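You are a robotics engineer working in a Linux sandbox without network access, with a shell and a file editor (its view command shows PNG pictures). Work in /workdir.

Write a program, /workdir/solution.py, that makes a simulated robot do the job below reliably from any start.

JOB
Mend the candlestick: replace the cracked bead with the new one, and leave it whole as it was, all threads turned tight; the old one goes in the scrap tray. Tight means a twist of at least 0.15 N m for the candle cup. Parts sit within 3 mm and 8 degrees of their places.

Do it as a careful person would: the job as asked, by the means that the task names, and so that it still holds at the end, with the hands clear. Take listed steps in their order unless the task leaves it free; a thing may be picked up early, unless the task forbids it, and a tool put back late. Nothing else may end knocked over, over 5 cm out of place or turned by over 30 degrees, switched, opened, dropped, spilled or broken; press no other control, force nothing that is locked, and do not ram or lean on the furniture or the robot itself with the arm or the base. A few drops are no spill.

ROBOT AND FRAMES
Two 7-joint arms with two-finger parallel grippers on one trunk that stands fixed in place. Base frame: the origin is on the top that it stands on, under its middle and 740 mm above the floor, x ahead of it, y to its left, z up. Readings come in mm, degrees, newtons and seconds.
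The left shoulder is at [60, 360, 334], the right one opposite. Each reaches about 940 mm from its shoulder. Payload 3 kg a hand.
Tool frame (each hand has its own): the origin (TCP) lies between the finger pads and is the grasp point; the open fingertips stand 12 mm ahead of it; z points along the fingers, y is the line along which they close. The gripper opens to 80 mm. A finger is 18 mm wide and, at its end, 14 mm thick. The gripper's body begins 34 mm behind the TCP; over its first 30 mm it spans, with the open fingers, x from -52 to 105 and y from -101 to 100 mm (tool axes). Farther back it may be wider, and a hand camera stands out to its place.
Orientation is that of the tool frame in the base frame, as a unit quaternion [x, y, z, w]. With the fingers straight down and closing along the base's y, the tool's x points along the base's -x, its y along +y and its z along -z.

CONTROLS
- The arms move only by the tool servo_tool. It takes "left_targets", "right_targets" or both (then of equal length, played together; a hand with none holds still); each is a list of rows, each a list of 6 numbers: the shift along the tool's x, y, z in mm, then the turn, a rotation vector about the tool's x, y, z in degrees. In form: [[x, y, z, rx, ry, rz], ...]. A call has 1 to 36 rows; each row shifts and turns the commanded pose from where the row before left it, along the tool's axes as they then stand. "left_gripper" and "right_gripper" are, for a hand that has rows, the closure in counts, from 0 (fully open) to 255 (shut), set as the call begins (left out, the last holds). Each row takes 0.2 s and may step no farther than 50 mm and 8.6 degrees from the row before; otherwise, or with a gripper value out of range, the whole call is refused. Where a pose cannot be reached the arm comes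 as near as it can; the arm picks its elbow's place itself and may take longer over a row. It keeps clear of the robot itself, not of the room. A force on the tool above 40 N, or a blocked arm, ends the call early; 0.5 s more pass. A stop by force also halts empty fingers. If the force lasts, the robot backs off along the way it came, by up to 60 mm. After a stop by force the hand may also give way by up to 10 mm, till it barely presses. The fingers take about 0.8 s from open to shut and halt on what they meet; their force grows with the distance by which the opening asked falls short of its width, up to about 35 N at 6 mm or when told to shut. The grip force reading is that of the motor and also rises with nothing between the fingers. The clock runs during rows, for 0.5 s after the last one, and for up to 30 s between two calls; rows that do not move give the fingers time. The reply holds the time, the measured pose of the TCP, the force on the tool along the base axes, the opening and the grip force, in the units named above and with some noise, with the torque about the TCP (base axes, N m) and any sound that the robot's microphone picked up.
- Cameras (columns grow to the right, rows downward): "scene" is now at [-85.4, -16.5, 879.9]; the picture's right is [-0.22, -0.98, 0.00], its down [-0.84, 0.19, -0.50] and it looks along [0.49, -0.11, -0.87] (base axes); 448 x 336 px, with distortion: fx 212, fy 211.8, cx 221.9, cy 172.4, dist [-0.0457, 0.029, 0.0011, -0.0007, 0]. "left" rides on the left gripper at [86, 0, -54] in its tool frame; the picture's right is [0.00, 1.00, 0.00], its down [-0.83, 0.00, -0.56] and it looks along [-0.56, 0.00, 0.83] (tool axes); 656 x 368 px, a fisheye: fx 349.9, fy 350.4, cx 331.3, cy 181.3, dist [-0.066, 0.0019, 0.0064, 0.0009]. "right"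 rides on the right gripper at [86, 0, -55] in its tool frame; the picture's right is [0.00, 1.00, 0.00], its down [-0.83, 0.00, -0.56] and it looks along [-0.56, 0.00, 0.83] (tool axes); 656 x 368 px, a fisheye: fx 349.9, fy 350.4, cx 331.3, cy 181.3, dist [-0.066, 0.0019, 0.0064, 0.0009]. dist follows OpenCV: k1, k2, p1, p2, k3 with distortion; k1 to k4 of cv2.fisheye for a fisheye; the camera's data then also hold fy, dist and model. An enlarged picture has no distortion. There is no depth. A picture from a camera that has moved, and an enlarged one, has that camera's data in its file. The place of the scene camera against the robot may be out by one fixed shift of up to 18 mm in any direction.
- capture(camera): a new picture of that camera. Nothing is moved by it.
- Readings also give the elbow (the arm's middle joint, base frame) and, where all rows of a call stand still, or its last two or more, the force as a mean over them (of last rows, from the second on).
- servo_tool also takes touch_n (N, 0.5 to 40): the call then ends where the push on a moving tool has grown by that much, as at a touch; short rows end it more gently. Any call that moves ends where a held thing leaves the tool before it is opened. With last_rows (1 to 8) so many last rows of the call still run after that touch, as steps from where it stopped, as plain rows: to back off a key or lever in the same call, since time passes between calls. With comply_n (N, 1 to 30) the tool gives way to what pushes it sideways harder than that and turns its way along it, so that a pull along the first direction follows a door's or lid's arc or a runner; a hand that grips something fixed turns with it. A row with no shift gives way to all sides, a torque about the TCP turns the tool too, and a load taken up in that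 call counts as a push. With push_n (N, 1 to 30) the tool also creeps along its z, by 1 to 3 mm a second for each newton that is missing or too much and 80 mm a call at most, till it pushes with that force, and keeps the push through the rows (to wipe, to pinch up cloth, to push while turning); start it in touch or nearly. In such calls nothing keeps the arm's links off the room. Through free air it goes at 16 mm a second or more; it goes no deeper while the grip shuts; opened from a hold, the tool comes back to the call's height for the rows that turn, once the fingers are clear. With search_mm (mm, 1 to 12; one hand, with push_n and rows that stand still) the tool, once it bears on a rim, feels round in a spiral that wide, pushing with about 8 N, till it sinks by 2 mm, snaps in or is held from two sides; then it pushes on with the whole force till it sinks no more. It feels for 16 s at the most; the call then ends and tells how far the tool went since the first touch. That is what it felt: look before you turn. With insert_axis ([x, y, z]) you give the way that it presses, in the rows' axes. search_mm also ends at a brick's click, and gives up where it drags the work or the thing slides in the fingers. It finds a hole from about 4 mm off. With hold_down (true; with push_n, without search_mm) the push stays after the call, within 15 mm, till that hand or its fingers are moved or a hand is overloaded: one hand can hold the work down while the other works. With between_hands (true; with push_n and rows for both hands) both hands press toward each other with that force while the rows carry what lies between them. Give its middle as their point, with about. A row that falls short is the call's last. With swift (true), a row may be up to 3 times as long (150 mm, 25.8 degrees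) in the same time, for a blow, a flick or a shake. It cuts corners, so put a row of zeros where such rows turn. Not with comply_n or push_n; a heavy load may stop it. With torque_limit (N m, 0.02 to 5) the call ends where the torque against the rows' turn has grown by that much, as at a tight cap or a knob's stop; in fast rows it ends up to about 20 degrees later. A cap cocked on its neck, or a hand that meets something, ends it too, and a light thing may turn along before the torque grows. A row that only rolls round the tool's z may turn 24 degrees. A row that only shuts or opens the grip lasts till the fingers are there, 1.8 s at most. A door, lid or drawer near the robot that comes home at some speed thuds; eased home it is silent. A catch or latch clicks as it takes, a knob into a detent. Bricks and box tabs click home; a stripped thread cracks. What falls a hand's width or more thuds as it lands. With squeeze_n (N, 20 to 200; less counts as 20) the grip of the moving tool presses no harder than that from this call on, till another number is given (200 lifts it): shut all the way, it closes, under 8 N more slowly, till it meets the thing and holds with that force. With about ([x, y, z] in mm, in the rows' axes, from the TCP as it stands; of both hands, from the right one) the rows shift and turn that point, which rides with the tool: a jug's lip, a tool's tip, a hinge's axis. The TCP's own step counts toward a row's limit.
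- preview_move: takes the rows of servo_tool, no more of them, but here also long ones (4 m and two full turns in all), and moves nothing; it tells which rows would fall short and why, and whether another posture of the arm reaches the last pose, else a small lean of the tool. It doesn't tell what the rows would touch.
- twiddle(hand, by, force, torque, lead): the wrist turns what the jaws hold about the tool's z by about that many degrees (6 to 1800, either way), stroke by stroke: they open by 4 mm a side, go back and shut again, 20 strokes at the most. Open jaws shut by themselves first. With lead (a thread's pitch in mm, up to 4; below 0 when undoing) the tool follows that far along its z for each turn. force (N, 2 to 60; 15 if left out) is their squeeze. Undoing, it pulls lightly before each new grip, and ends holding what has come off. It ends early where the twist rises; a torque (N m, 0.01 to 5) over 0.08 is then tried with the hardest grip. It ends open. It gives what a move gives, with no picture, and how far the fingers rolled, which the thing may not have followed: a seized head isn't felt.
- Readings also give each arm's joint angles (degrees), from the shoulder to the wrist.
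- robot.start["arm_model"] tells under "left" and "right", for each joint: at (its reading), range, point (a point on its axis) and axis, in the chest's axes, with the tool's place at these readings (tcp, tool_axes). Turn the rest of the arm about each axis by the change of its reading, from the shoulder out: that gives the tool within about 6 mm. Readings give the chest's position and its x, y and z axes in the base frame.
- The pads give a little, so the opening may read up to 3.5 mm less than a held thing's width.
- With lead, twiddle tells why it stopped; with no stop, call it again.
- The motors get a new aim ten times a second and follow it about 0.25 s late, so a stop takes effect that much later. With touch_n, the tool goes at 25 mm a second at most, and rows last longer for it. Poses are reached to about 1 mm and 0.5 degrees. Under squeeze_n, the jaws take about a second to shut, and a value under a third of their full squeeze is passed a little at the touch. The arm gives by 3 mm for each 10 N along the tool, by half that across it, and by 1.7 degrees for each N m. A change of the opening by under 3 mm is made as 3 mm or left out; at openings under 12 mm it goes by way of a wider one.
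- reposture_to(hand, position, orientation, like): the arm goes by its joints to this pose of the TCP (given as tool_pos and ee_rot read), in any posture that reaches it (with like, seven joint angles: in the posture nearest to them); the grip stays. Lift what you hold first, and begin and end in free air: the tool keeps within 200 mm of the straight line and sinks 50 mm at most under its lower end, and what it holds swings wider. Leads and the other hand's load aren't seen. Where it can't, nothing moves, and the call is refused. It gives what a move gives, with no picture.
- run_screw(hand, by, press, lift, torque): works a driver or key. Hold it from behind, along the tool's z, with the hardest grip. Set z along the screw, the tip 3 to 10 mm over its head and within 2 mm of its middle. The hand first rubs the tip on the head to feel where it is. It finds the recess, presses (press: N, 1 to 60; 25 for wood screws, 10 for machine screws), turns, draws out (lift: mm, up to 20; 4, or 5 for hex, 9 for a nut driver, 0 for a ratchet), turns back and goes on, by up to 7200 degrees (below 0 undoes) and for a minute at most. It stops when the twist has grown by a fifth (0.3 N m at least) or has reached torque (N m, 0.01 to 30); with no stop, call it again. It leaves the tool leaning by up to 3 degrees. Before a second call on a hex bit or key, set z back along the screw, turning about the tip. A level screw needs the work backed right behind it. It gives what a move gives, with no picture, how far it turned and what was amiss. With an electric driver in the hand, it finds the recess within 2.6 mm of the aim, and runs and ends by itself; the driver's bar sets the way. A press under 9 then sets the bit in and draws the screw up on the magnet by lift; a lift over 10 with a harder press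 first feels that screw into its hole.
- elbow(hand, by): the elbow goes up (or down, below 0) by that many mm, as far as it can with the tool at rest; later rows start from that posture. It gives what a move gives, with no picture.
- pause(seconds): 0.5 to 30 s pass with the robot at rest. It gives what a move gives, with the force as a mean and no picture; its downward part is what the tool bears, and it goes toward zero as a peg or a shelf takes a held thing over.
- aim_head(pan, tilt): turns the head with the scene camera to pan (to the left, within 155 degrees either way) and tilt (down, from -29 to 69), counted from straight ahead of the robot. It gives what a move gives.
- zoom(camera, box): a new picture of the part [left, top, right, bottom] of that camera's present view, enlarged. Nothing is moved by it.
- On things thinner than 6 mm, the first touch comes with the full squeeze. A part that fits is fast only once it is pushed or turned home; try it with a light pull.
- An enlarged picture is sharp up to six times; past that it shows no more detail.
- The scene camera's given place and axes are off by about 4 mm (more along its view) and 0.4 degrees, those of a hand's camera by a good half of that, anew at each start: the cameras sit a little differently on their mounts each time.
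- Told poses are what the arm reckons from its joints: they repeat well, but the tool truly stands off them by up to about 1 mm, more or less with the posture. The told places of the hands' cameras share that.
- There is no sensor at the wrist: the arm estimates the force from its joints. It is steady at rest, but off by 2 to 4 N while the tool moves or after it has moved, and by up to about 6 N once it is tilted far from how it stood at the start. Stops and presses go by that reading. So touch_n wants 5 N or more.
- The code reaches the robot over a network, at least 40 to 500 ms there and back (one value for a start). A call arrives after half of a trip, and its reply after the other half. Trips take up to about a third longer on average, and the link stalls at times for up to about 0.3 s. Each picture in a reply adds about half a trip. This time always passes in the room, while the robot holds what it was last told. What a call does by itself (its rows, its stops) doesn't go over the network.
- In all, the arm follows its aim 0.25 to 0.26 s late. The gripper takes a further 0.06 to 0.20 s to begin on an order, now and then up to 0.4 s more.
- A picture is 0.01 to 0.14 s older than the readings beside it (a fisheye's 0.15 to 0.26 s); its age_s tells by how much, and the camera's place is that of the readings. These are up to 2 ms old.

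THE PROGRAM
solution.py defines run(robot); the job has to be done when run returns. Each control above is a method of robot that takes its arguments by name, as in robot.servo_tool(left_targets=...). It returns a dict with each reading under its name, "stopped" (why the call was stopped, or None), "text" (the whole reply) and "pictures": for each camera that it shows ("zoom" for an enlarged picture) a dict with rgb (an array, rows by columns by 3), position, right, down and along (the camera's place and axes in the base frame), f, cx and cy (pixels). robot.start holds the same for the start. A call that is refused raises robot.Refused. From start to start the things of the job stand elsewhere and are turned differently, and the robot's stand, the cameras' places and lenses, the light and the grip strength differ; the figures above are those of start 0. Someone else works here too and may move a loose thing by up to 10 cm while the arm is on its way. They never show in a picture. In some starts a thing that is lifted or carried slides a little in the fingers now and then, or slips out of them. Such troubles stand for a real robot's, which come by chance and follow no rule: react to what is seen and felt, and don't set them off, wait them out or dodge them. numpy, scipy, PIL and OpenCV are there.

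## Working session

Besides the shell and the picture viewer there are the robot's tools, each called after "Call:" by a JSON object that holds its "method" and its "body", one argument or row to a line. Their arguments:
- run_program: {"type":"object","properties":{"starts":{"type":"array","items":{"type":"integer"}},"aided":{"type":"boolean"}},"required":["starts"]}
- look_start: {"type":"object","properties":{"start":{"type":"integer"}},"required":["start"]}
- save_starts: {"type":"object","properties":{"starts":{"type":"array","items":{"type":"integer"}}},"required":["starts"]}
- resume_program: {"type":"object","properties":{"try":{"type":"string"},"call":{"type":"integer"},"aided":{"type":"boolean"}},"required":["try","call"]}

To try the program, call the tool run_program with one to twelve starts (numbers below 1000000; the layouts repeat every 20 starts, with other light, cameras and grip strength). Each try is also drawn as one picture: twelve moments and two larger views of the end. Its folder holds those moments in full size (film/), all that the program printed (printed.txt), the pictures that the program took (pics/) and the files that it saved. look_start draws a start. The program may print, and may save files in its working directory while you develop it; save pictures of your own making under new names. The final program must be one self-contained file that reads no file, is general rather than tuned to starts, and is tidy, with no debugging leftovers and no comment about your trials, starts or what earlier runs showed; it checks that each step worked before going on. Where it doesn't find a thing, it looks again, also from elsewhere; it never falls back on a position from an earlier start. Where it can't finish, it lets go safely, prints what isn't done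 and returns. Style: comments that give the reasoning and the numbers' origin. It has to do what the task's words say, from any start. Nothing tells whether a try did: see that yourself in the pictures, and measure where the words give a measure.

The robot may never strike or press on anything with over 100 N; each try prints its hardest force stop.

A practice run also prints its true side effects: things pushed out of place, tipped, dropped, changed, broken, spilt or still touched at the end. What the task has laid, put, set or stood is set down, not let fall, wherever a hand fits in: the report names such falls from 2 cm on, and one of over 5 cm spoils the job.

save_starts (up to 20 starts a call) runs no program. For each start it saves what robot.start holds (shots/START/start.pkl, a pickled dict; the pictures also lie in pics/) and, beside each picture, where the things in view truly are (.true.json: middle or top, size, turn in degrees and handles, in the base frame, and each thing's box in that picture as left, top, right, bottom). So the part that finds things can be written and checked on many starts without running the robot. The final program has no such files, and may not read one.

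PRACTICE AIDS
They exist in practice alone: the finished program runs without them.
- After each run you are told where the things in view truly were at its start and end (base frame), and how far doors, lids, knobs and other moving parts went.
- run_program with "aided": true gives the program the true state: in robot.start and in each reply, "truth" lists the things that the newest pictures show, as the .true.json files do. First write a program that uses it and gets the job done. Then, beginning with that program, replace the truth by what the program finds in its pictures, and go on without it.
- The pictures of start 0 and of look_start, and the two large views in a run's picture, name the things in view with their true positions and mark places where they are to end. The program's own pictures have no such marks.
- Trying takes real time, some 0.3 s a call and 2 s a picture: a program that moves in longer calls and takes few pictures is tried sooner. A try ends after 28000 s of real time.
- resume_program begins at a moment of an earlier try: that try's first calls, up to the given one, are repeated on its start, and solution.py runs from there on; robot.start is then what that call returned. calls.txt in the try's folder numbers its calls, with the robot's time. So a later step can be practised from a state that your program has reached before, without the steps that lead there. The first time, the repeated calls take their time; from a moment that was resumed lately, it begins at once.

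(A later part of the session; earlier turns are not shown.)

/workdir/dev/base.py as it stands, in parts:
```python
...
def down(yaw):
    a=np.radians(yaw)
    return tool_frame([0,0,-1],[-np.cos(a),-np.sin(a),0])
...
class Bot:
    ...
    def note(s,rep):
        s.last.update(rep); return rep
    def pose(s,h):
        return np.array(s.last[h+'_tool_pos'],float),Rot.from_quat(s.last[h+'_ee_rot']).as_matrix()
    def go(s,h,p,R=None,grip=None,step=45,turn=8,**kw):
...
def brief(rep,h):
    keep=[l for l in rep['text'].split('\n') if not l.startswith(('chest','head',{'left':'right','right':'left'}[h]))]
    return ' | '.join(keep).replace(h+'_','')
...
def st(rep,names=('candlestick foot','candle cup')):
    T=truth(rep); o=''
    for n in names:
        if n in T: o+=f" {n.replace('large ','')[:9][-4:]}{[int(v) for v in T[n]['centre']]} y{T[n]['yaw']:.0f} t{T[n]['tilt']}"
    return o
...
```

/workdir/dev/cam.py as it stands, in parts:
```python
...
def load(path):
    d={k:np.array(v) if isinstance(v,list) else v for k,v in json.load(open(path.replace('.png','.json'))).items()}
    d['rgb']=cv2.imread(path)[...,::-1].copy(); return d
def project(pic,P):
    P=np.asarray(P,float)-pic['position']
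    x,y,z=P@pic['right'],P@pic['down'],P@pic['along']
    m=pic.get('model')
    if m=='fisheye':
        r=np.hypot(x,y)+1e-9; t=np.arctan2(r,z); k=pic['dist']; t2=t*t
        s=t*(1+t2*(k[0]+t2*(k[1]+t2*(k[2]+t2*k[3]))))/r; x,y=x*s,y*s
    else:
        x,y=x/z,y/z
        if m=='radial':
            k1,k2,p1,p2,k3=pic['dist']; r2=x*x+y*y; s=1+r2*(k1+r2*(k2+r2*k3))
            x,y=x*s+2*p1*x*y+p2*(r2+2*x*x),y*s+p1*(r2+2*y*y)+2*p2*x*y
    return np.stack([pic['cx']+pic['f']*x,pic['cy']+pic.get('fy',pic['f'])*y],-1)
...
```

View /workdir/pics/m.png

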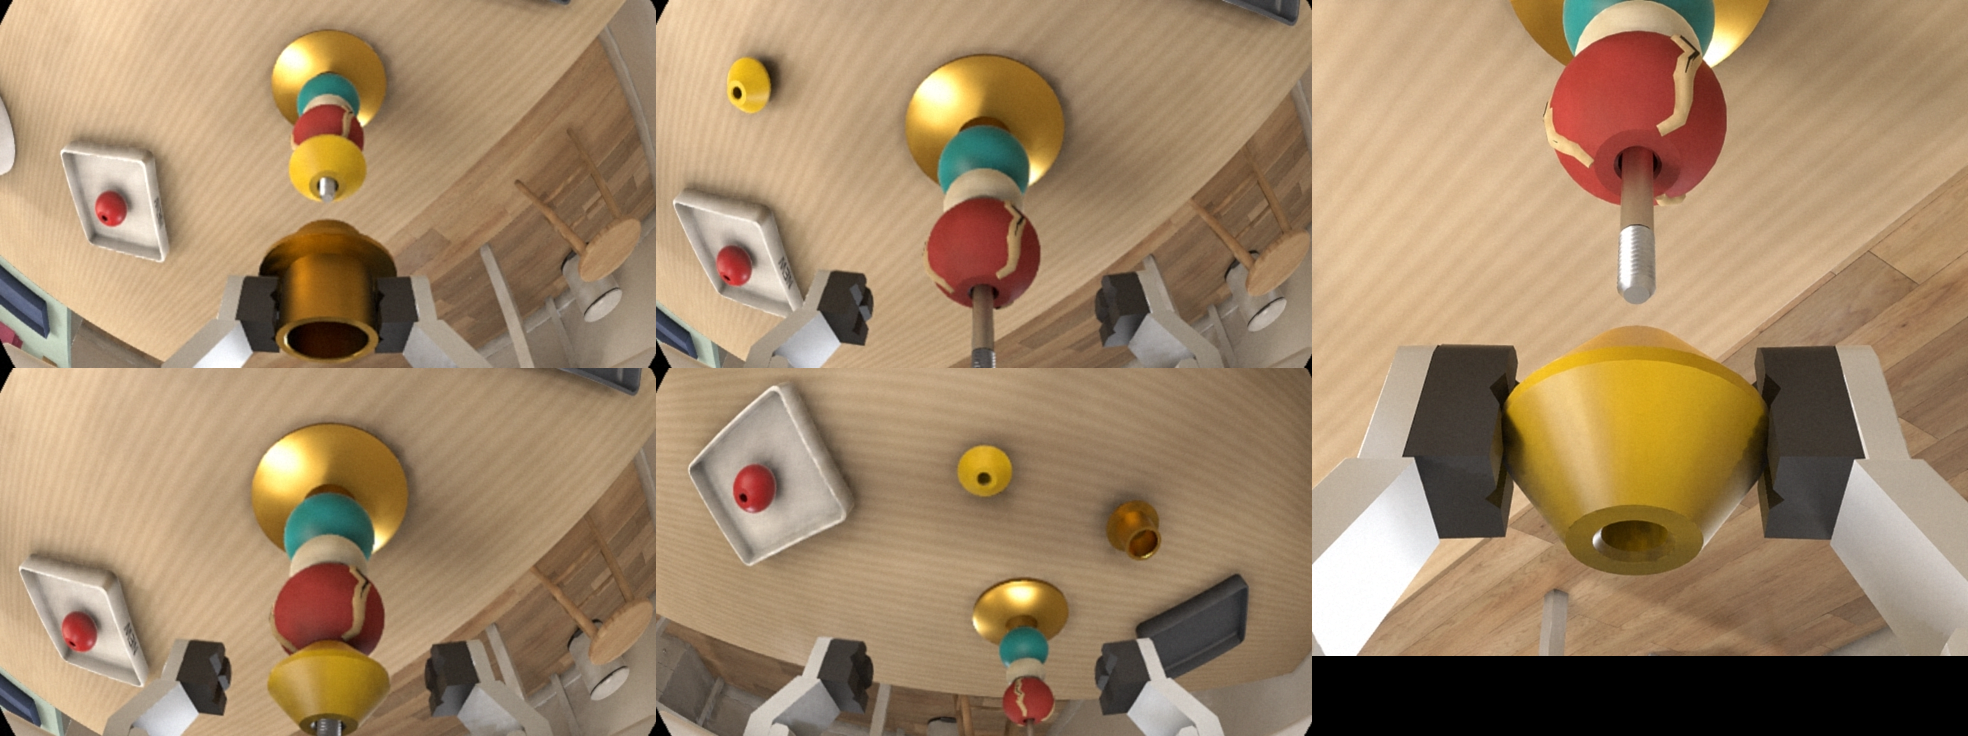

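```bash
cd /workdir
cat > dev/e7.py <<'EOF'
def run(robot):
    b=Bot(robot)
    c=np.array([407,-84,0.]); yaw=-52
    names=['candlestick foot','cracked bead']
    def show(tag,r):
        b.note(r); print(tag,r['time_s'],r['left_tool_pos'],r.get('left_mean force',r['left_wrist_force']),r['left_torque'][2],r['left_gripper_width'],r['left_joint angles'],st(r,names),(r['stopped'] or '')[:20],*[str(r[k])[:100] for k in r if k not in robot.start and 'allow' not in k and 'mean' not in k])
    r=b.go('left',c+[0,0,106.5],down(yaw),step=5); show('at',r)
    r=robot.servo_tool(left_targets=[Z],left_gripper=255); show('shut',r)
    robot.capture(camera='left'); robot.zoom(camera='left',box=[200,140,460,368])
    r=b.go('left',c+[0,0,185],step=8); show('up',r); robot.capture(camera='left'); robot.zoom(camera='left',box=[200,140,460,368])
    r=b.go('left',[413,116,185]); show('over',r); robot.capture(camera='left')
    r=b.go('left',[413,116,50]); r=b.go('left',[413,116,20],touch_n=5); show('set',r)
    r=b.go('left',b.pose('left')[0],grip=60); r=b.go('left',[413,116,200]); robot.capture(camera='left')
    r=b.go('right',[400,-650,400],down(-45)); print(brief(r,'right'))
    r=robot.aim_head(pan=-60,tilt=45); print(list(r['pictures'])); robot.capture(camera='scene')
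    names=['candlestick foot','new bead']
    n=np.array([300,-305,0.])
    r=b.go('left',n+[0,0,220],down(-70)); show('overnew',r);robot.capture(camera='left')
    r=b.go('left',n+[0,0,27]); show('atnew',r);robot.capture(camera='left')
    r=robot.servo_tool(left_targets=[Z],left_gripper=255); show('shut',r)
    r=b.go('left',n+[0,0,185]); show('up',r)
    r=b.go('left',c+[0,0,185],down(yaw)); show('over',r);robot.capture(camera='left'); robot.zoom(camera='left',box=[200,140,460,368])
    r=b.go('left',c+[0,0,167],down(yaw)); show('over',r);robot.capture(camera='left'); robot.zoom(camera='left',box=[200,140,460,368])
    r=b.go('left',c+[0,0,107],touch_n=5); show('on',r);robot.capture(camera='left')
EOF
cat dev/base.py dev/e7.py > solution.py
```

```text
(no output)
```

Call:
{"method": "resume_program", "body": {
  "try": "008_start0",
  "call": 75,
  "aided": true
}}

```text
start 0: the program ran to its end; ended at 197 s after 31 calls; force stops 1, the hardest at 40 N; side effects: cs red is still touched; picture: runs/009_start0/film.png
truly, at the start (base frame, mm): candlestick foot middle [407.0, -84.0, 70.0], turned 126.0 degrees; large teal bead middle [407.0, -84.0, 41.0], turned 126.0 degrees; large cream bead middle [407.0, -84.0, 66.0], turned 126.0 degrees; new bead middle [300.0, -305.0, 20.0], turned 119.0 degrees; large yellow bead middle [407.0, -84.0, 118.0], turned 126.0 degrees; candle cup middle [407.0, -84.0, 149.0], turned 126.0 degrees; cracked bead middle [407.0, -84.0, 90.0], turned 126.0 degrees; scrap top [413.0, 116.0, 4.0], turned 129.0 degrees; scrap tray middle [413.0, 116.0, 11.0], turned 129.0 degrees
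truly, at the end (base frame, mm): candlestick foot middle [412.0, 117.0, 73.0], turned 59.0 degrees; large teal bead middle [412.0, 117.0, 45.0], turned 59.0 degrees; large cream bead middle [412.0, 117.0, 70.0], turned 59.0 degrees; new bead middle [406.0, -84.0, 101.0], turned 138.0 degrees; large yellow bead middle [276.0, -135.0, 12.0], turned 120.0 degrees; candle cup middle [297.0, -25.0, 19.0], turned -50.0 degrees; cracked bead middle [412.0, 117.0, 94.0], turned 59.0 degrees; scrap top [413.0, 115.0, 4.0], turned 129.0 degrees; scrap tray middle [413.0, 115.0, 11.0], turned 129.0 degrees; spares tray middle [300.0, -305.0, 11.0], turned 119.0 degrees
b[405, -82, 157] y60 t0 
over 168.5 [412.5, 116.2, 184.8] [0.2, -1.2, -3.7] 0.04 5.6 [24.7, -6.0, 10.2, 150.5, 2.0, 35.0, -19.0]  esti[410, 119, 137] y60 t0 ed b[410, 118, 157] y60 t0 
STOP stopped in row 3 (left hand): the force on the tool passed its limit at 40 N (the readings are from after the stop); the commanded pose is now the measured one
STOP stopped in row 1 (left hand): the force on the tool changed by as much as was asked; the commanded pose now lies on the row's line, as far along as the tool got
set 171.5 [413.9, 114.7, 122.0] [-0.5, -1.2, -4.3] 0.11 5.6 [24.2, 4.3, 10.2, 151.1, -1.7, 24.1, -16.3]  esti[412, 118, 74] y59 t0 ed b[411, 117, 94] y59 t0 stopped in row 1 (le 1, the hardest at 40 N the force on the tool changed by as much as was asked; the commanded pose now lies on the row's line
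time_s: 178.2 | tool_pos: [400.1, -649.8, 400.2] | ee_rot: [0.383, 0.924, -0.001, -0.001] | wrist_force: [1.1, 1.2, 0.4] | torque: [-0.15, 0.12, 0.05] | gripper_width: 79.9 | grip_force: 0.1 | joint angles: [-19.1, -21.2, -18.8, 129.6, -7.3, 70.8, 10.7] | elbow: [11.9, -372.2, 657.1] | right joints allow a turn about the tool's z of: [110.0, -260.0] | stops so far: 1, the hardest at 40 N
[]
overnew 183.1 [299.8, -305.2, 217.9] [0.5, -1.0, -0.2] 0.12 61.5 [51.8, 37.2, 23.8, 84.8, -16.5, 62.2, 9.5]  esti[412, 117, 73] y59 t0 bead[300, -305, 20] y119 t0  1, the hardest at 40 N
atnew 185.3 [300.0, -306.8, 26.6] [0.5, 0.1, 2.1] 0.06 61.5 [55.3, 54.8, 18.5, 83.9, -21.9, 45.5, 12.3]  esti[412, 117, 73] y59 t0 bead[300, -305, 20] y119 t0  1, the hardest at 40 N
shut 187.6 [299.9, -306.4, 26.4] [-0.32, -0.47, 1.73] 0.14 37.7 [55.2, 54.7, 18.6, 84.0, -22.0, 45.4, 12.1]  esti[412, 117, 73] y59 t0 bead[299, -306, 20] y120 t0  1, the hardest at 40 N
up 189.1 [300.3, -303.9, 185.3] [-1.4, -0.9, 0.4] -0.07 37.7 [52.1, 39.0, 22.9, 86.7, -17.2, 58.2, 9.6]  esti[412, 117, 73] y59 t0 bead[300, -303, 179] y120 t0  1, the hardest at 40 N
over 191.1 [406.9, -83.7, 183.1] [-1.3, -1.3, 0.6] 0.02 37.7 [32.3, 14.9, 19.9, 124.0, -7.1, 41.9, 4.9]  esti[412, 117, 73] y59 t0 bead[406, -83, 177] y138 t1  1, the hardest at 40 N
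over 192.9 [407.5, -84.2, 167.2] [-0.2, -0.9, 1.8] 0.02 37.7 [33.0, 16.9, 19.1, 123.8, -9.0, 40.7, 6.3]  esti[412, 117, 73] y59 t0 bead[407, -83, 161] y138 t0  1, the hardest at 40 N
on 196.9 [406.9, -85.0, 106.9] [0.2, -0.6, 1.4] 0.17 37.7 [34.7, 24.1, 16.9, 123.9, -13.1, 33.7, 9.2]  esti[412, 117, 73] y59 t0 bead[406, -84, 100] y138 t0  1, the hardest at 40 N
```

```bash
cd /workdir; d=$(ls -d runs/* | tail -1); head -4 $d/printed.txt; tail -3 $d/calls.txt; ls $d/pics/*.png
```

```text
at 160.5 [406.9, -83.6, 105.8] [-0.4, -2.3, 2.2] 0.15 70.8 [37.8, 23.7, 13.8, 124.3, -10.4, 33.1, 7.1]  esti[407, -84, 70] y60 t0 ed b[407, -84, 90] y60 t0 
shut 162.4 [409.7, -85.9, 117.7] [-1.0, -1.59, 11.64] 0.16 5.6 [37.3, 22.6, 14.3, 123.9, -9.7, 34.1, 6.4]  esti[407, -84, 70] y60 t0 ed b[407, -84, 90] y60 t0 stopped in row 1 (le the held thing left the tool; the commanded pose is now the measured one
up 165.8 [407.1, -84.1, 185.1] [0.0, -0.6, -5.5] 0.03 5.6 [35.7, 14.4, 16.4, 124.0, -6.0, 41.9, 4.0]  esti[405, -82, 137] y60 t0 ed b[405, -82, 157] y60 t0 
over 168.5 [412.5, 116.2, 184.8] [0.2, -1.2, -3.7] 0.04 5.6 [24.7, -6.0, 10.2, 150.5, 2.0, 35.0, -19.0]  esti[410, 119, 137] y60 t0 ed b[410, 118, 157] y60 t0 
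104 193.6 s zoom
105 196.9 s servo_tool
106 197.2 s capture
runs/009_start0/pics/103_left.png
runs/009_start0/pics/104_zoom.png
runs/009_start0/pics/106_left.png
runs/009_start0/pics/107_zoom.png
runs/009_start0/pics/110_left.png
runs/009_start0/pics/115_left.png
runs/009_start0/pics/119_scene.png
runs/009_start0/pics/121_left.png
runs/009_start0/pics/123_left.png
runs/009_start0/pics/128_left.png
runs/009_start0/pics/129_zoom.png
runs/009_start0/pics/131_left.png
runs/009_start0/pics/132_zoom.png
runs/009_start0/pics/134_left.png
```

```bash
cd /workdir
python3 - <<'EOF'
import sys; sys.path.insert(0,'dev')
from cam import *
def ch(c): 
    c=np.log(np.asarray(c,float)+10); return np.round([c[0]-c[1],c[1]-c[2],c.mean()],2)
for s in range(0,20):
    p=load(f'shots/{s}/pics/000_scene.png'); T={t['name']:t for t in json.load(open(f'shots/{s}/pics/000_scene.true.json'))['things']}
    g=np.stack(np.meshgrid(np.linspace(120,400,15),np.linspace(-250,250,21),[0.]),-1).reshape(-1,3); uv=project(p,g).round().astype(int)
    w=np.median(p['rgb'][uv[:,1],uv[:,0]],0)
    b=T['new bead']['box']; u,v=(b[0]+b[2])//2,(b[1]+b[3])//2
    red=np.median(p['rgb'][v-1:v+2,u-1:u+2].reshape(-1,3),0)
    print(s,w,ch(w),'red',ch(red)-ch(w),'scene offset px',np.round(project(p,T['new bead']['centre'])-[(b[0]+b[2])/2,(b[1]+b[3])/2],1),round(p['f']))
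p=load('runs/008_start0/pics/089_zoom.png'); q=load('runs/008_start0/pics/100_left.png'); r=load('runs/008_start0/pics/074_left.png')
out=[]
for im in (q,r):
    L=np.log(cv2.GaussianBlur(im['rgb'].astype(np.float32),(0,0),0.8)+10); a=L[...,0]-L[...,1]; b=L[...,1]-L[...,2]
    a-=np.median(a); b-=np.median(b)
    out.append(np.hstack([cv2.applyColorMap(np.clip(128+100*x,0,255).astype(np.uint8),cv2.COLORMAP_JET) for x in (a,b)]))
cv2.imwrite('pics/m.png',np.vstack(out))
EOF
```

```text
0 [138. 115.  90.] [0.17 0.22 4.81] red [ 0.82 -0.2  -0.43] scene offset px [1.4 4.1] 212
1 [143. 125. 103.] [0.13 0.18 4.89] red [ 0.76 -0.2  -0.43] scene offset px [-1.7  1.9] 222
2 [187. 156. 117.] [0.17 0.27 5.08] red [ 0.85 -0.2  -0.51] scene offset px [2.  0.5] 208
3 [174. 161. 134.] [0.07 0.17 5.11] red [ 0.76 -0.13 -0.46] scene offset px [0.1 1.2] 221
4 [142. 119.  92.] [0.16 0.23 4.84] red [ 0.7  -0.21 -0.43] scene offset px [-1.1 -1.5] 180
5 [148. 131. 106.] [0.11 0.2  4.92] red [ 0.98 -0.2  -0.65] scene offset px [3.5 1. ] 221
6 [179. 152. 114.] [0.15 0.27 5.05] red [ 0.89 -0.21 -0.45] scene offset px [1.8 1.8] 220
7 [165. 145. 113.] [0.12 0.23 5.01] red [ 0.78 -0.22 -0.46] scene offset px [-1.9  2.4] 192
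8 [156. 131.  98.] [0.16 0.27 4.91] red [ 0.79 -0.22 -0.48] scene offset px [-2.8  2.3] 189
9 [135. 114.  90.] [0.16 0.22 4.8 ] red [ 0.77 -0.16 -0.54] scene offset px [-1.2 -1.4] 192
10 [157. 132. 100.] [0.16 0.26 4.92] red [ 0.87 -0.21 -0.55] scene offset px [-1.5 -2.5] 211
11 [196. 151. 111.] [0.25 0.29 5.07] red [ 0.89 -0.24 -0.5 ] scene offset px [0.2 2.4] 194
12 [147. 123.  94.] [0.17 0.25 4.86] red [ 0.86 -0.18 -0.52] scene offset px [-2.4  0.6] 201
13 [158. 136.  97.] [0.14 0.31 4.93] red [ 0.89 -0.19 -0.47] scene offset px [ 0.8 -2.2] 218
14 [191. 162. 126.] [0.16 0.23 5.12] red [ 0.79 -0.17 -0.59] scene offset px [-0.1 -1.6] 188
15 [158. 132. 103.] [0.17 0.23 4.94] red [ 0.76 -0.17 -0.45] scene offset px [-4.1  1.2] 234
16 [140. 115.  89.] [0.18 0.23 4.81] red [ 0.88 -0.19 -0.52] scene offset px [-1.4  0.7] 206
17 [148. 127.  97.] [0.14 0.25 4.89] red [ 0.9  -0.18 -0.54] scene offset px [ 0.2 -1.9] 205
18 [182. 155. 120.] [0.15 0.24 5.08] red [ 0.88 -0.18 -0.6 ] scene offset px [-2.8  0.9] 231
19 [162. 138. 104.] [0.15 0.26 4.96] red [ 0.73 -0.22 -0.43] scene offset px [4.1 1.3] 218
```

View /workdir/pics/m.png

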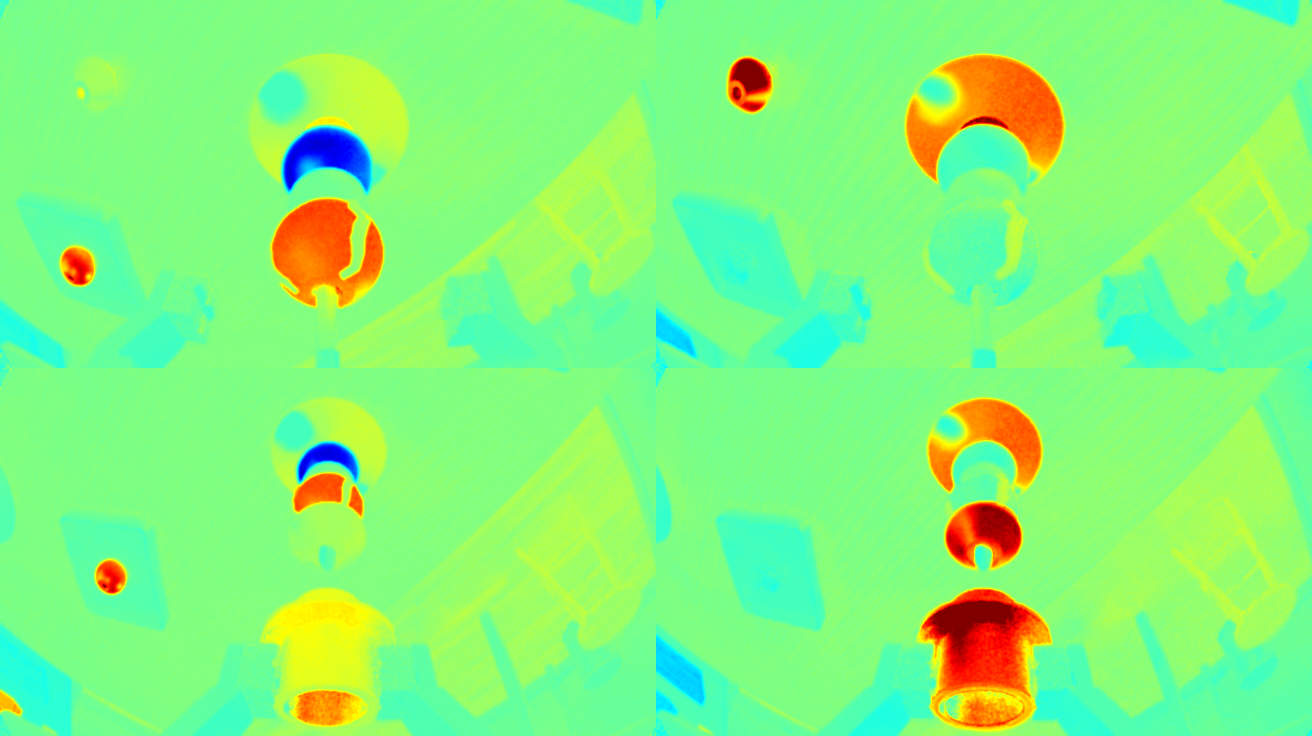

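View /workdir/runs/009_start0/pics/119_scene.png

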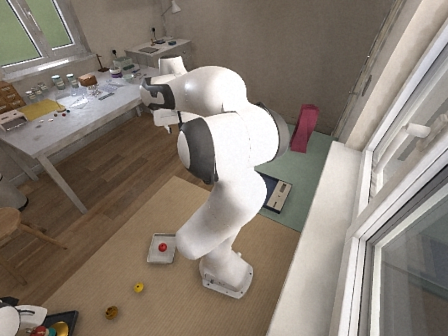

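```bash
cd /workdir/runs/009_start0/pics; python3 -c "
import cv2,numpy as np
a=[cv2.imread(f) for f in ['123_left.png','131_left.png']]
z=cv2.imread('132_zoom.png'); zz=np.zeros((736,z.shape[1],3),np.uint8); zz[:z.shape[0]]=z
cv2.imwrite('/workdir/pics/m.png',np.hstack([np.vstack(a[:2]),zz]))"
```

```text
(no output)
```

View /workdir/pics/m.png

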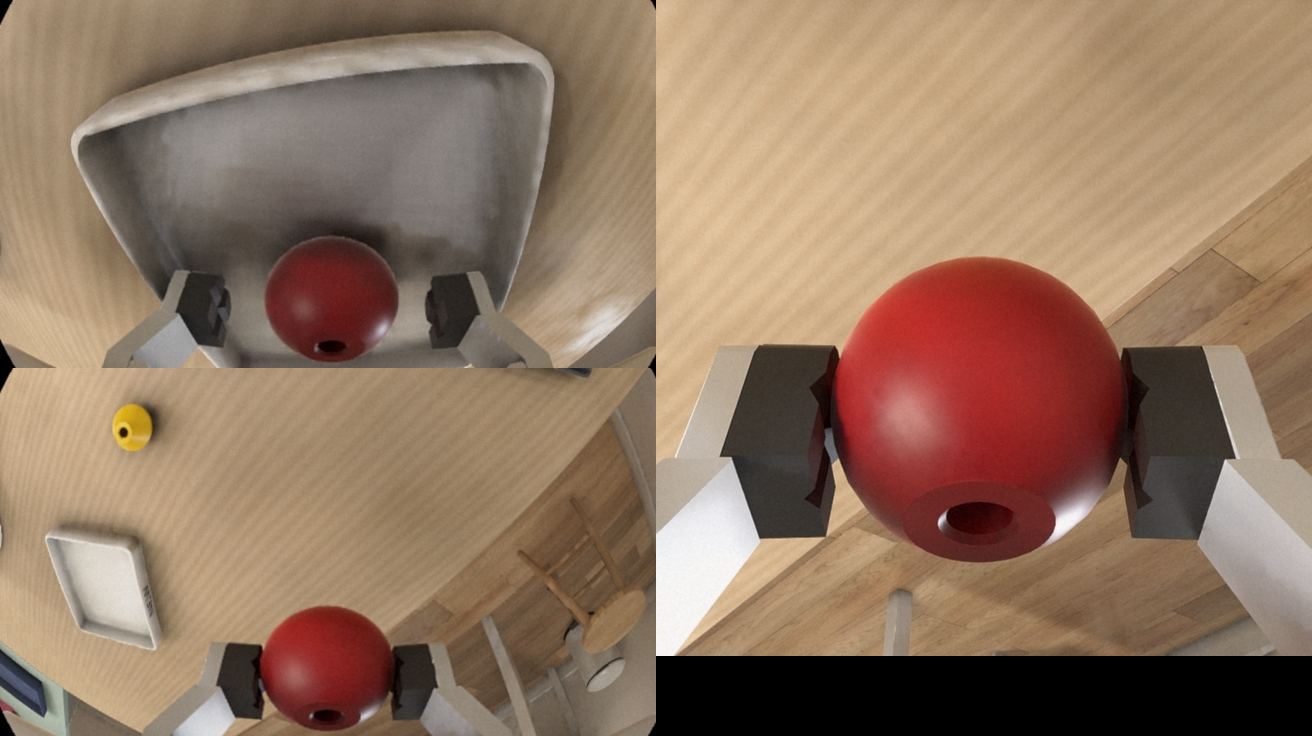

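```bash
cd /workdir && cat > dev/p1_vision.py <<'EOF'
import cv2
import numpy as np
from scipy.optimize import least_squares
from scipy.spatial.transform import Rotation

UP = np.array([0.0, 0.0, 1.0])


def unit(v):
    v = np.asarray(v, float)
    return v / np.linalg.norm(v, axis=-1, keepdims=True)


def turn(rotvec_degrees):
    return Rotation.from_rotvec(rotvec_degrees, degrees=True).as_matrix()


def angle(a, b):
    return np.degrees(np.arccos(np.clip(unit(a) @ unit(b), -1, 1)))


def frame_about(axis):
    """Some right-handed frame whose z is the given axis."""
    x = unit(np.cross(axis, [0, 1, 0] if abs(axis[1]) < 0.9 else [1, 0, 0]))
    return np.column_stack([x, np.cross(axis, x), axis])


def ball(radius, half_height):
    """Profile of a sphere that is cut flat at both ends."""
    lat = np.linspace(-1, 1, 17) * np.arcsin(half_height / radius)
    return list(zip(radius * np.cos(lat), radius * np.sin(lat)))


class Part:
    """A turned part: its colour class and its profile, (radius, height) from below."""

    def __init__(self, name, colour, profile):
        self.name, self.colour = name, colour
        self.profile = np.array(profile, float)
        self.radius = self.profile[:, 0].max()

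    def rings(self, centre, axis):
        phi = np.radians(np.arange(0, 360, 10))
        circle = np.stack([np.cos(phi), np.sin(phi), 0 * phi], 1)
        local = self.profile[:, :1, None] * circle + self.profile[:, 1:, None] * UP
        return centre + local @ frame_about(axis).T

    def limb(self, eye):
        """Points and outward normals of the outline seen from eye, all in the part's frame."""
        corner = np.vstack([[0, self.profile[0, 1]], self.profile, [0, self.profile[-1, 1]]])
        side = np.diff(corner, axis=0)
        normal = unit(side[:, ::-1] * [1, -1])
        rho, bearing = np.hypot(eye[0], eye[1]) + 1e-6, np.arctan2(eye[1], eye[0])
        # A face is turned to the eye where slope * cos(phi) > level.
        slope = normal[:, 0] * rho
        level = (normal * corner[:-1]).sum(1) - normal[:, 1] * eye[2]
        points, normals = [], []

        def spun(rz, phi):
            return np.stack(np.broadcast_arrays(rz[..., 0] * np.cos(phi + bearing),
                                                rz[..., 0] * np.sin(phi + bearing), rz[..., 1]), -1)

        for i in range(1, len(side)):
            if abs(level[i]) < abs(slope[i]):  # the two straight flanks of a cone or cylinder
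                count = int(np.linalg.norm(side[i])) + 1
                along = corner[i] + side[i] * (np.arange(count)[:, None] + 0.5) / count
                for phi in np.array([-1, 1]) * np.arccos(level[i] / slope[i]):
                    points.append(spun(along, phi))
                    normals.append(np.tile(spun(normal[i], phi), (count, 1)))
            if side[i - 1, 0] * side[i, 1] > side[i - 1, 1] * side[i, 0]:  # arcs of a convex edge
                phi = np.linspace(-np.pi, np.pi, int(5 * corner[i, 0]) + 8, endpoint=False)
                before, after = (slope[k] * np.cos(phi) - level[k] for k in (i - 1, i))
                on = before * after < 0
                mix = np.abs(after[on, None]) * normal[i - 1] + np.abs(before[on, None]) * normal[i]
                points.append(spun(corner[i], phi[on]))
                normals.append(spun(unit(mix), phi[on]))
        return np.vstack(points), np.vstack(normals)


FOOT = Part("foot", "gold", [(42, 0), (42, 4), (14, 12), (11, 24)])
TEAL = Part("teal bead", "teal", ball(20.5, 17))
RED = Part("red bead", "red", ball(19, 16))
YELLOW = Part("yellow bead", "gold", [(8, -12), (17.5, -1), (17.5, 1), (8, 12)])
CUP = Part("cup", "gold", [(12, -19), (12, -7), (21, -5), (21, -3), (13.5, -3), (13.5, 19)])


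class View:
    """A picture, its camera model and its colour maps."""

    def __init__(self, picture, wood=None, mount=np.zeros(6)):
        self.picture = picture
        self.remount(mount)
        self.rgb = cv2.GaussianBlur(picture["rgb"].astype(np.float32), (0, 0), 0.8)
        self.size = self.rgb.shape[:2]
        self.wood = self.table_colour() if wood is None else wood
        # Colours are taken against the table top, which removes the camera's cast; the
        # added 10 keeps the grain of dark pixels from reading as colour.
        log = np.log(self.rgb + 10) - np.log(self.wood + 10)
        self.warm, self.golden = log[..., 0] - log[..., 1], log[..., 1] - log[..., 2]
        self.masks = {"red": (self.warm > 0.4) & (self.golden < 0.25),
                      "teal": self.warm < -0.5,
                      "gold": self.golden > 0.35}

    def remount(self, mount):
        """Corrects the told camera pose by a shift (mm) and a turn (degrees) in its own axes."""
        told = np.column_stack([self.picture[k] for k in ("right", "down", "along")])
        self.eye = self.picture["position"] + told @ mount[:3]
        self.axes = told @ turn(mount[3:])

    def table_colour(self):
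        x, y = np.meshgrid(np.arange(120, 420, 6), np.arange(-300, 300, 6))
        uv = self.project(np.stack([x, y, 0 * x], -1).reshape(-1, 3))
        u, v = uv[self.shows(uv)].astype(int).T
        return np.median(self.rgb[v, u], axis=0)

    def distort(self, local):
        pic = self.picture
        x, y, z = np.moveaxis(local, -1, 0)
        if pic.get("model") == "fisheye":
            r = np.hypot(x, y) + 1e-9
            t = np.minimum(np.arctan2(r, z), 1.6)
            scale = t * np.polyval([*pic["dist"][::-1], 1], t * t) / r
            x, y = x * scale, y * scale
        else:
            x, y = x / z, y / z
            if "dist" in pic:
                k1, k2, p1, p2, k3 = pic["dist"]
                r2 = x * x + y * y
                scale = np.polyval([k3, k2, k1, 1], r2)
                x, y = (x * scale + 2 * p1 * x * y + p2 * (r2 + 2 * x * x),
                        y * scale + 2 * p2 * x * y + p1 * (r2 + 2 * y * y))
        return np.stack([pic["cx"] + pic["f"] * x, pic["cy"] + pic.get("fy", pic["f"]) * y], -1)

    def project(self, points):
        return self.distort((np.asarray(points, float) - self.eye) @ self.axes)

    def shows(self, uv, border=2):
        return ((uv >= border) & (uv < np.array(self.size[::-1]) - 1 - border)).all(-1)

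    def on_level(self, uv, z):
        """Where the ray through a pixel meets the level z."""
        fit = least_squares(lambda xy: self.distort(np.array([*xy, 1.0])) - uv, [0.0, 0.0])
        ray = self.axes @ [*fit.x, 1.0]
        return self.eye + ray * (z - self.eye[2]) / min(ray[2], -1e-3)

    def sample(self, image, uv):
        uv = uv.astype(np.float32)
        return cv2.remap(image.astype(np.float32), uv[..., 0], uv[..., 1], cv2.INTER_LINEAR,
                         borderMode=cv2.BORDER_REPLICATE)

    def silhouette(self, part, centre, axis=UP):
        rings = np.round(16 * self.project(part.rings(centre, axis))).astype(np.int32)
        mask = np.zeros(self.size, np.uint8)
        for low, high in zip(rings, rings[1:]):
            cv2.fillConvexPoly(mask, cv2.convexHull(np.vstack([low, high])), 1, shift=4)
        return mask > 0

    def edges(self, part, centre, axis, reach):
        """Looks up to reach mm across the expected outline for the edge of the part's colour.

        Returns the outline points that have such an edge (part's frame), the edge pixels,
        their normals and the share of the outline in view that they make up.
        """
        frame = frame_about(axis)
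        local, outward = part.limb((self.eye - centre) @ frame)
        points = centre + local @ frame.T
        uv = self.project(points)
        normal = self.project(points + outward @ frame.T) - uv
        scale = np.median(np.linalg.norm(normal, axis=1))
        normal = unit(normal)
        outer = self.sample(self.silhouette(part, centre, axis), (uv + 2.5 * normal)[None])[0] < 0.5
        keep = outer & self.shows(uv, 4)
        local, uv, normal = local[keep], uv[keep], normal[keep]
        if len(uv) == 0:
            return local, uv, normal, 0.0
        steps = np.arange(-int(2 * reach * scale) - 7, int(2 * reach * scale) + 8) / 2
        line = uv[:, None] + steps[:, None] * normal[:, None]
        # The edge is placed on a difference of channels, which is nil on wood in light and
        # shade alike and, being linear, falls fastest on the true outline despite blur.
        plus, minus = {"red": (0, 1), "teal": (1, 0), "gold": (1, 2)}[part.colour]
        rgb = self.sample(self.rgb, line) / self.wood
        level = rgb[..., plus] - rgb[..., minus]
        fall = level[:, 3:-5] - level[:, 5:-3]
        member = self.sample(self.masks[part.colour], line) > 0.5
        steps = steps[4:-4]
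        score = fall * (member[:, :-8] & ~member[:, 8:]) / (1 + (steps / steps[-1]) ** 2)
        best = np.clip(score.argmax(1), 2, len(steps) - 3)
        rows = np.arange(len(uv))
        found = score[rows, best] > 0.01
        near = best[:, None] + np.arange(-2, 3)
        weight = np.maximum(fall[rows[:, None], near], 1e-6) ** 3
        shift = (weight * steps[near]).sum(1) / weight.sum(1)
        return local[found], (uv + shift[:, None] * normal)[found], normal[found], found.mean()


def fit_outlines(scene, spread, reaches=(8, 4, 2, 1)):
    """Fits parameters, starting from nought, so that outlines lie on their edges.

    scene(x) lists (view, part, centre, axis); spread is how far each parameter may be off.
    Returns the parameters and, for each entry, the share of its outline that matched.
    """
    x = np.zeros(len(spread))
    for reach in reaches:
        matches = [view.edges(part, centre, axis, reach) for view, part, centre, axis in scene(x)]
        frames = [frame_about(axis) for *_, axis in scene(x)]

        def misses(x):
            out = []
            for (view, _, centre, axis), frame, (local, uv, normal, _) in zip(scene(x), frames, matches):
                frame = turn(np.degrees(np.cross(frame[:, 2], axis))) @ frame
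                out.append(((view.project(centre + local @ frame.T) - uv) * normal).sum(1))
            return out

        def cost(x):
            miss = np.concatenate(misses(x))
            # Cauchy's loss: cracks, highlights and things in front give stray edges.
            width = 0.6 * reach
            return np.append(np.sign(miss) * width * np.sqrt(np.log1p((miss / width) ** 2)), 2 * x / spread)

        x = least_squares(cost, x, x_scale=spread, max_nfev=15).x
    shares = [match[3] * np.mean(np.abs(miss) < 1.2) if len(miss) else 0.0
              for match, miss in zip(matches, misses(x))]
    return x, shares
EOF
cat > dev/t1.py <<'EOF'
import sys,time; sys.path.insert(0,'/workdir/dev')
from p1_vision import *
from cam import load
def draw(v,items,S=2):
    im=cv2.resize(v.picture['rgb'][...,::-1],None,fx=S,fy=S,interpolation=cv2.INTER_CUBIC)
    for part,c,a in items:
        F=frame_about(a); l,n=part.limb((v.eye-c)@F); uv=v.project(c+l@F.T)
        for p in uv: cv2.circle(im,tuple(np.round((p+.5)*S-.5).astype(int)),0,(255,0,255),-1)
    return im
if __name__=='__main__':
    vs=[View(load(f'/workdir/runs/{f}.png')) for f in ['008_start0/pics/074_left','008_start0/pics/100_left','008_start0/pics/096_left','008_start0/pics/081_left','008_start0/pics/088_left','008_start0/pics/085_left']]
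    print([v.wood for v in vs])
    c0=np.array([407,-84,0.])
    def scene(x):
        c=c0+[x[0],x[1],0]; o=[]
        for v in vs:
            v.remount(x[2:8]); o+=[(v,FOOT,c,UP),(v,TEAL,c+41*UP,UP),(v,RED,c+90*UP,UP)]
        return o
    t=time.time(); x,sh=fit_outlines(scene,np.array([20,20,3,3,3,.3,.3,.3])); print(time.time()-t,x.round(2),np.round(sh,2))
    for v in vs:
        v.remount(x[2:8])
        for part,z in [(FOOT,0),(TEAL,41),(RED,90)]:
            y,s=fit_outlines(lambda y:[(v,part,c0+[x[0]+y[0],x[1]+y[1],z+y[2]],UP)],np.array([10,10,10])); print(part.name,y.round(2),np.round(s,2),end=' | ')
        print()
    c=c0+[x[0],x[1],0]
    cv2.imwrite('/workdir/pics/m.png',np.hstack([draw(v,[(FOOT,c,UP),(TEAL,c+41*UP,UP),(RED,c+90*UP,UP)],3)[:,3*220:3*440] for v in vs[:3]]))
EOF
python3 dev/t1.py
```

```text
[array([212.04874, 181.11829, 144.83997], dtype=float32), array([200.27762, 170.58438, 135.676  ], dtype=float32), array([149.65681, 124.11814,  94.6791 ], dtype=float32), array([157.81956, 131.76335,  99.68462], dtype=float32), array([206.57771, 176.50864, 141.37979], dtype=float32), array([203.37895, 173.78093, 139.13776], dtype=float32)]
0.8429524898529053 [ 0.38  0.48  1.59 -0.15  2.8  -0.63  0.18 -0.18] [0.66 0.44 0.27 0.66 0.42 0.36 0.68 0.47 0.74 0.64 0.55 0.47 0.68 0.47
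 0.33 0.66 0.42 0.32]
foot [-0.31 -0.07  0.27] [0.67] | teal bead [ 1.55 -2.6  -7.92] [0.59] | red bead [ 1.43 -2.46 -6.29] [0.49] | 
foot [-0.53  0.83  0.8 ] [0.67] | teal bead [ 1.4  -2.3  -6.01] [0.62] | red bead [ 1.42 -1.7  -3.21] [0.74] | 
foot [ 0.85  0.97 -0.67] [0.71] | teal bead [10.12  3.24 -8.  ] [0.69] | red bead [10.13  3.11 -5.74] [0.9] | 
foot [-0.23 -0.27 -0.9 ] [0.68] | teal bead [  8.6   -0.77 -11.46] [0.68] | red bead [ 9.03 -1.51 -9.56] [0.59] | 
foot [-0.35  0.2   0.34] [0.68] | teal bead [ 1.45 -2.67 -8.09] [0.64] | red bead [ 1.55 -2.38 -5.65] [0.75] | 
foot [-0.45  0.41  0.69] [0.66] | teal bead [ 1.43 -2.59 -6.1 ] [0.6] | red bead [ 1.46 -2.03 -3.42] [0.56] | 
```

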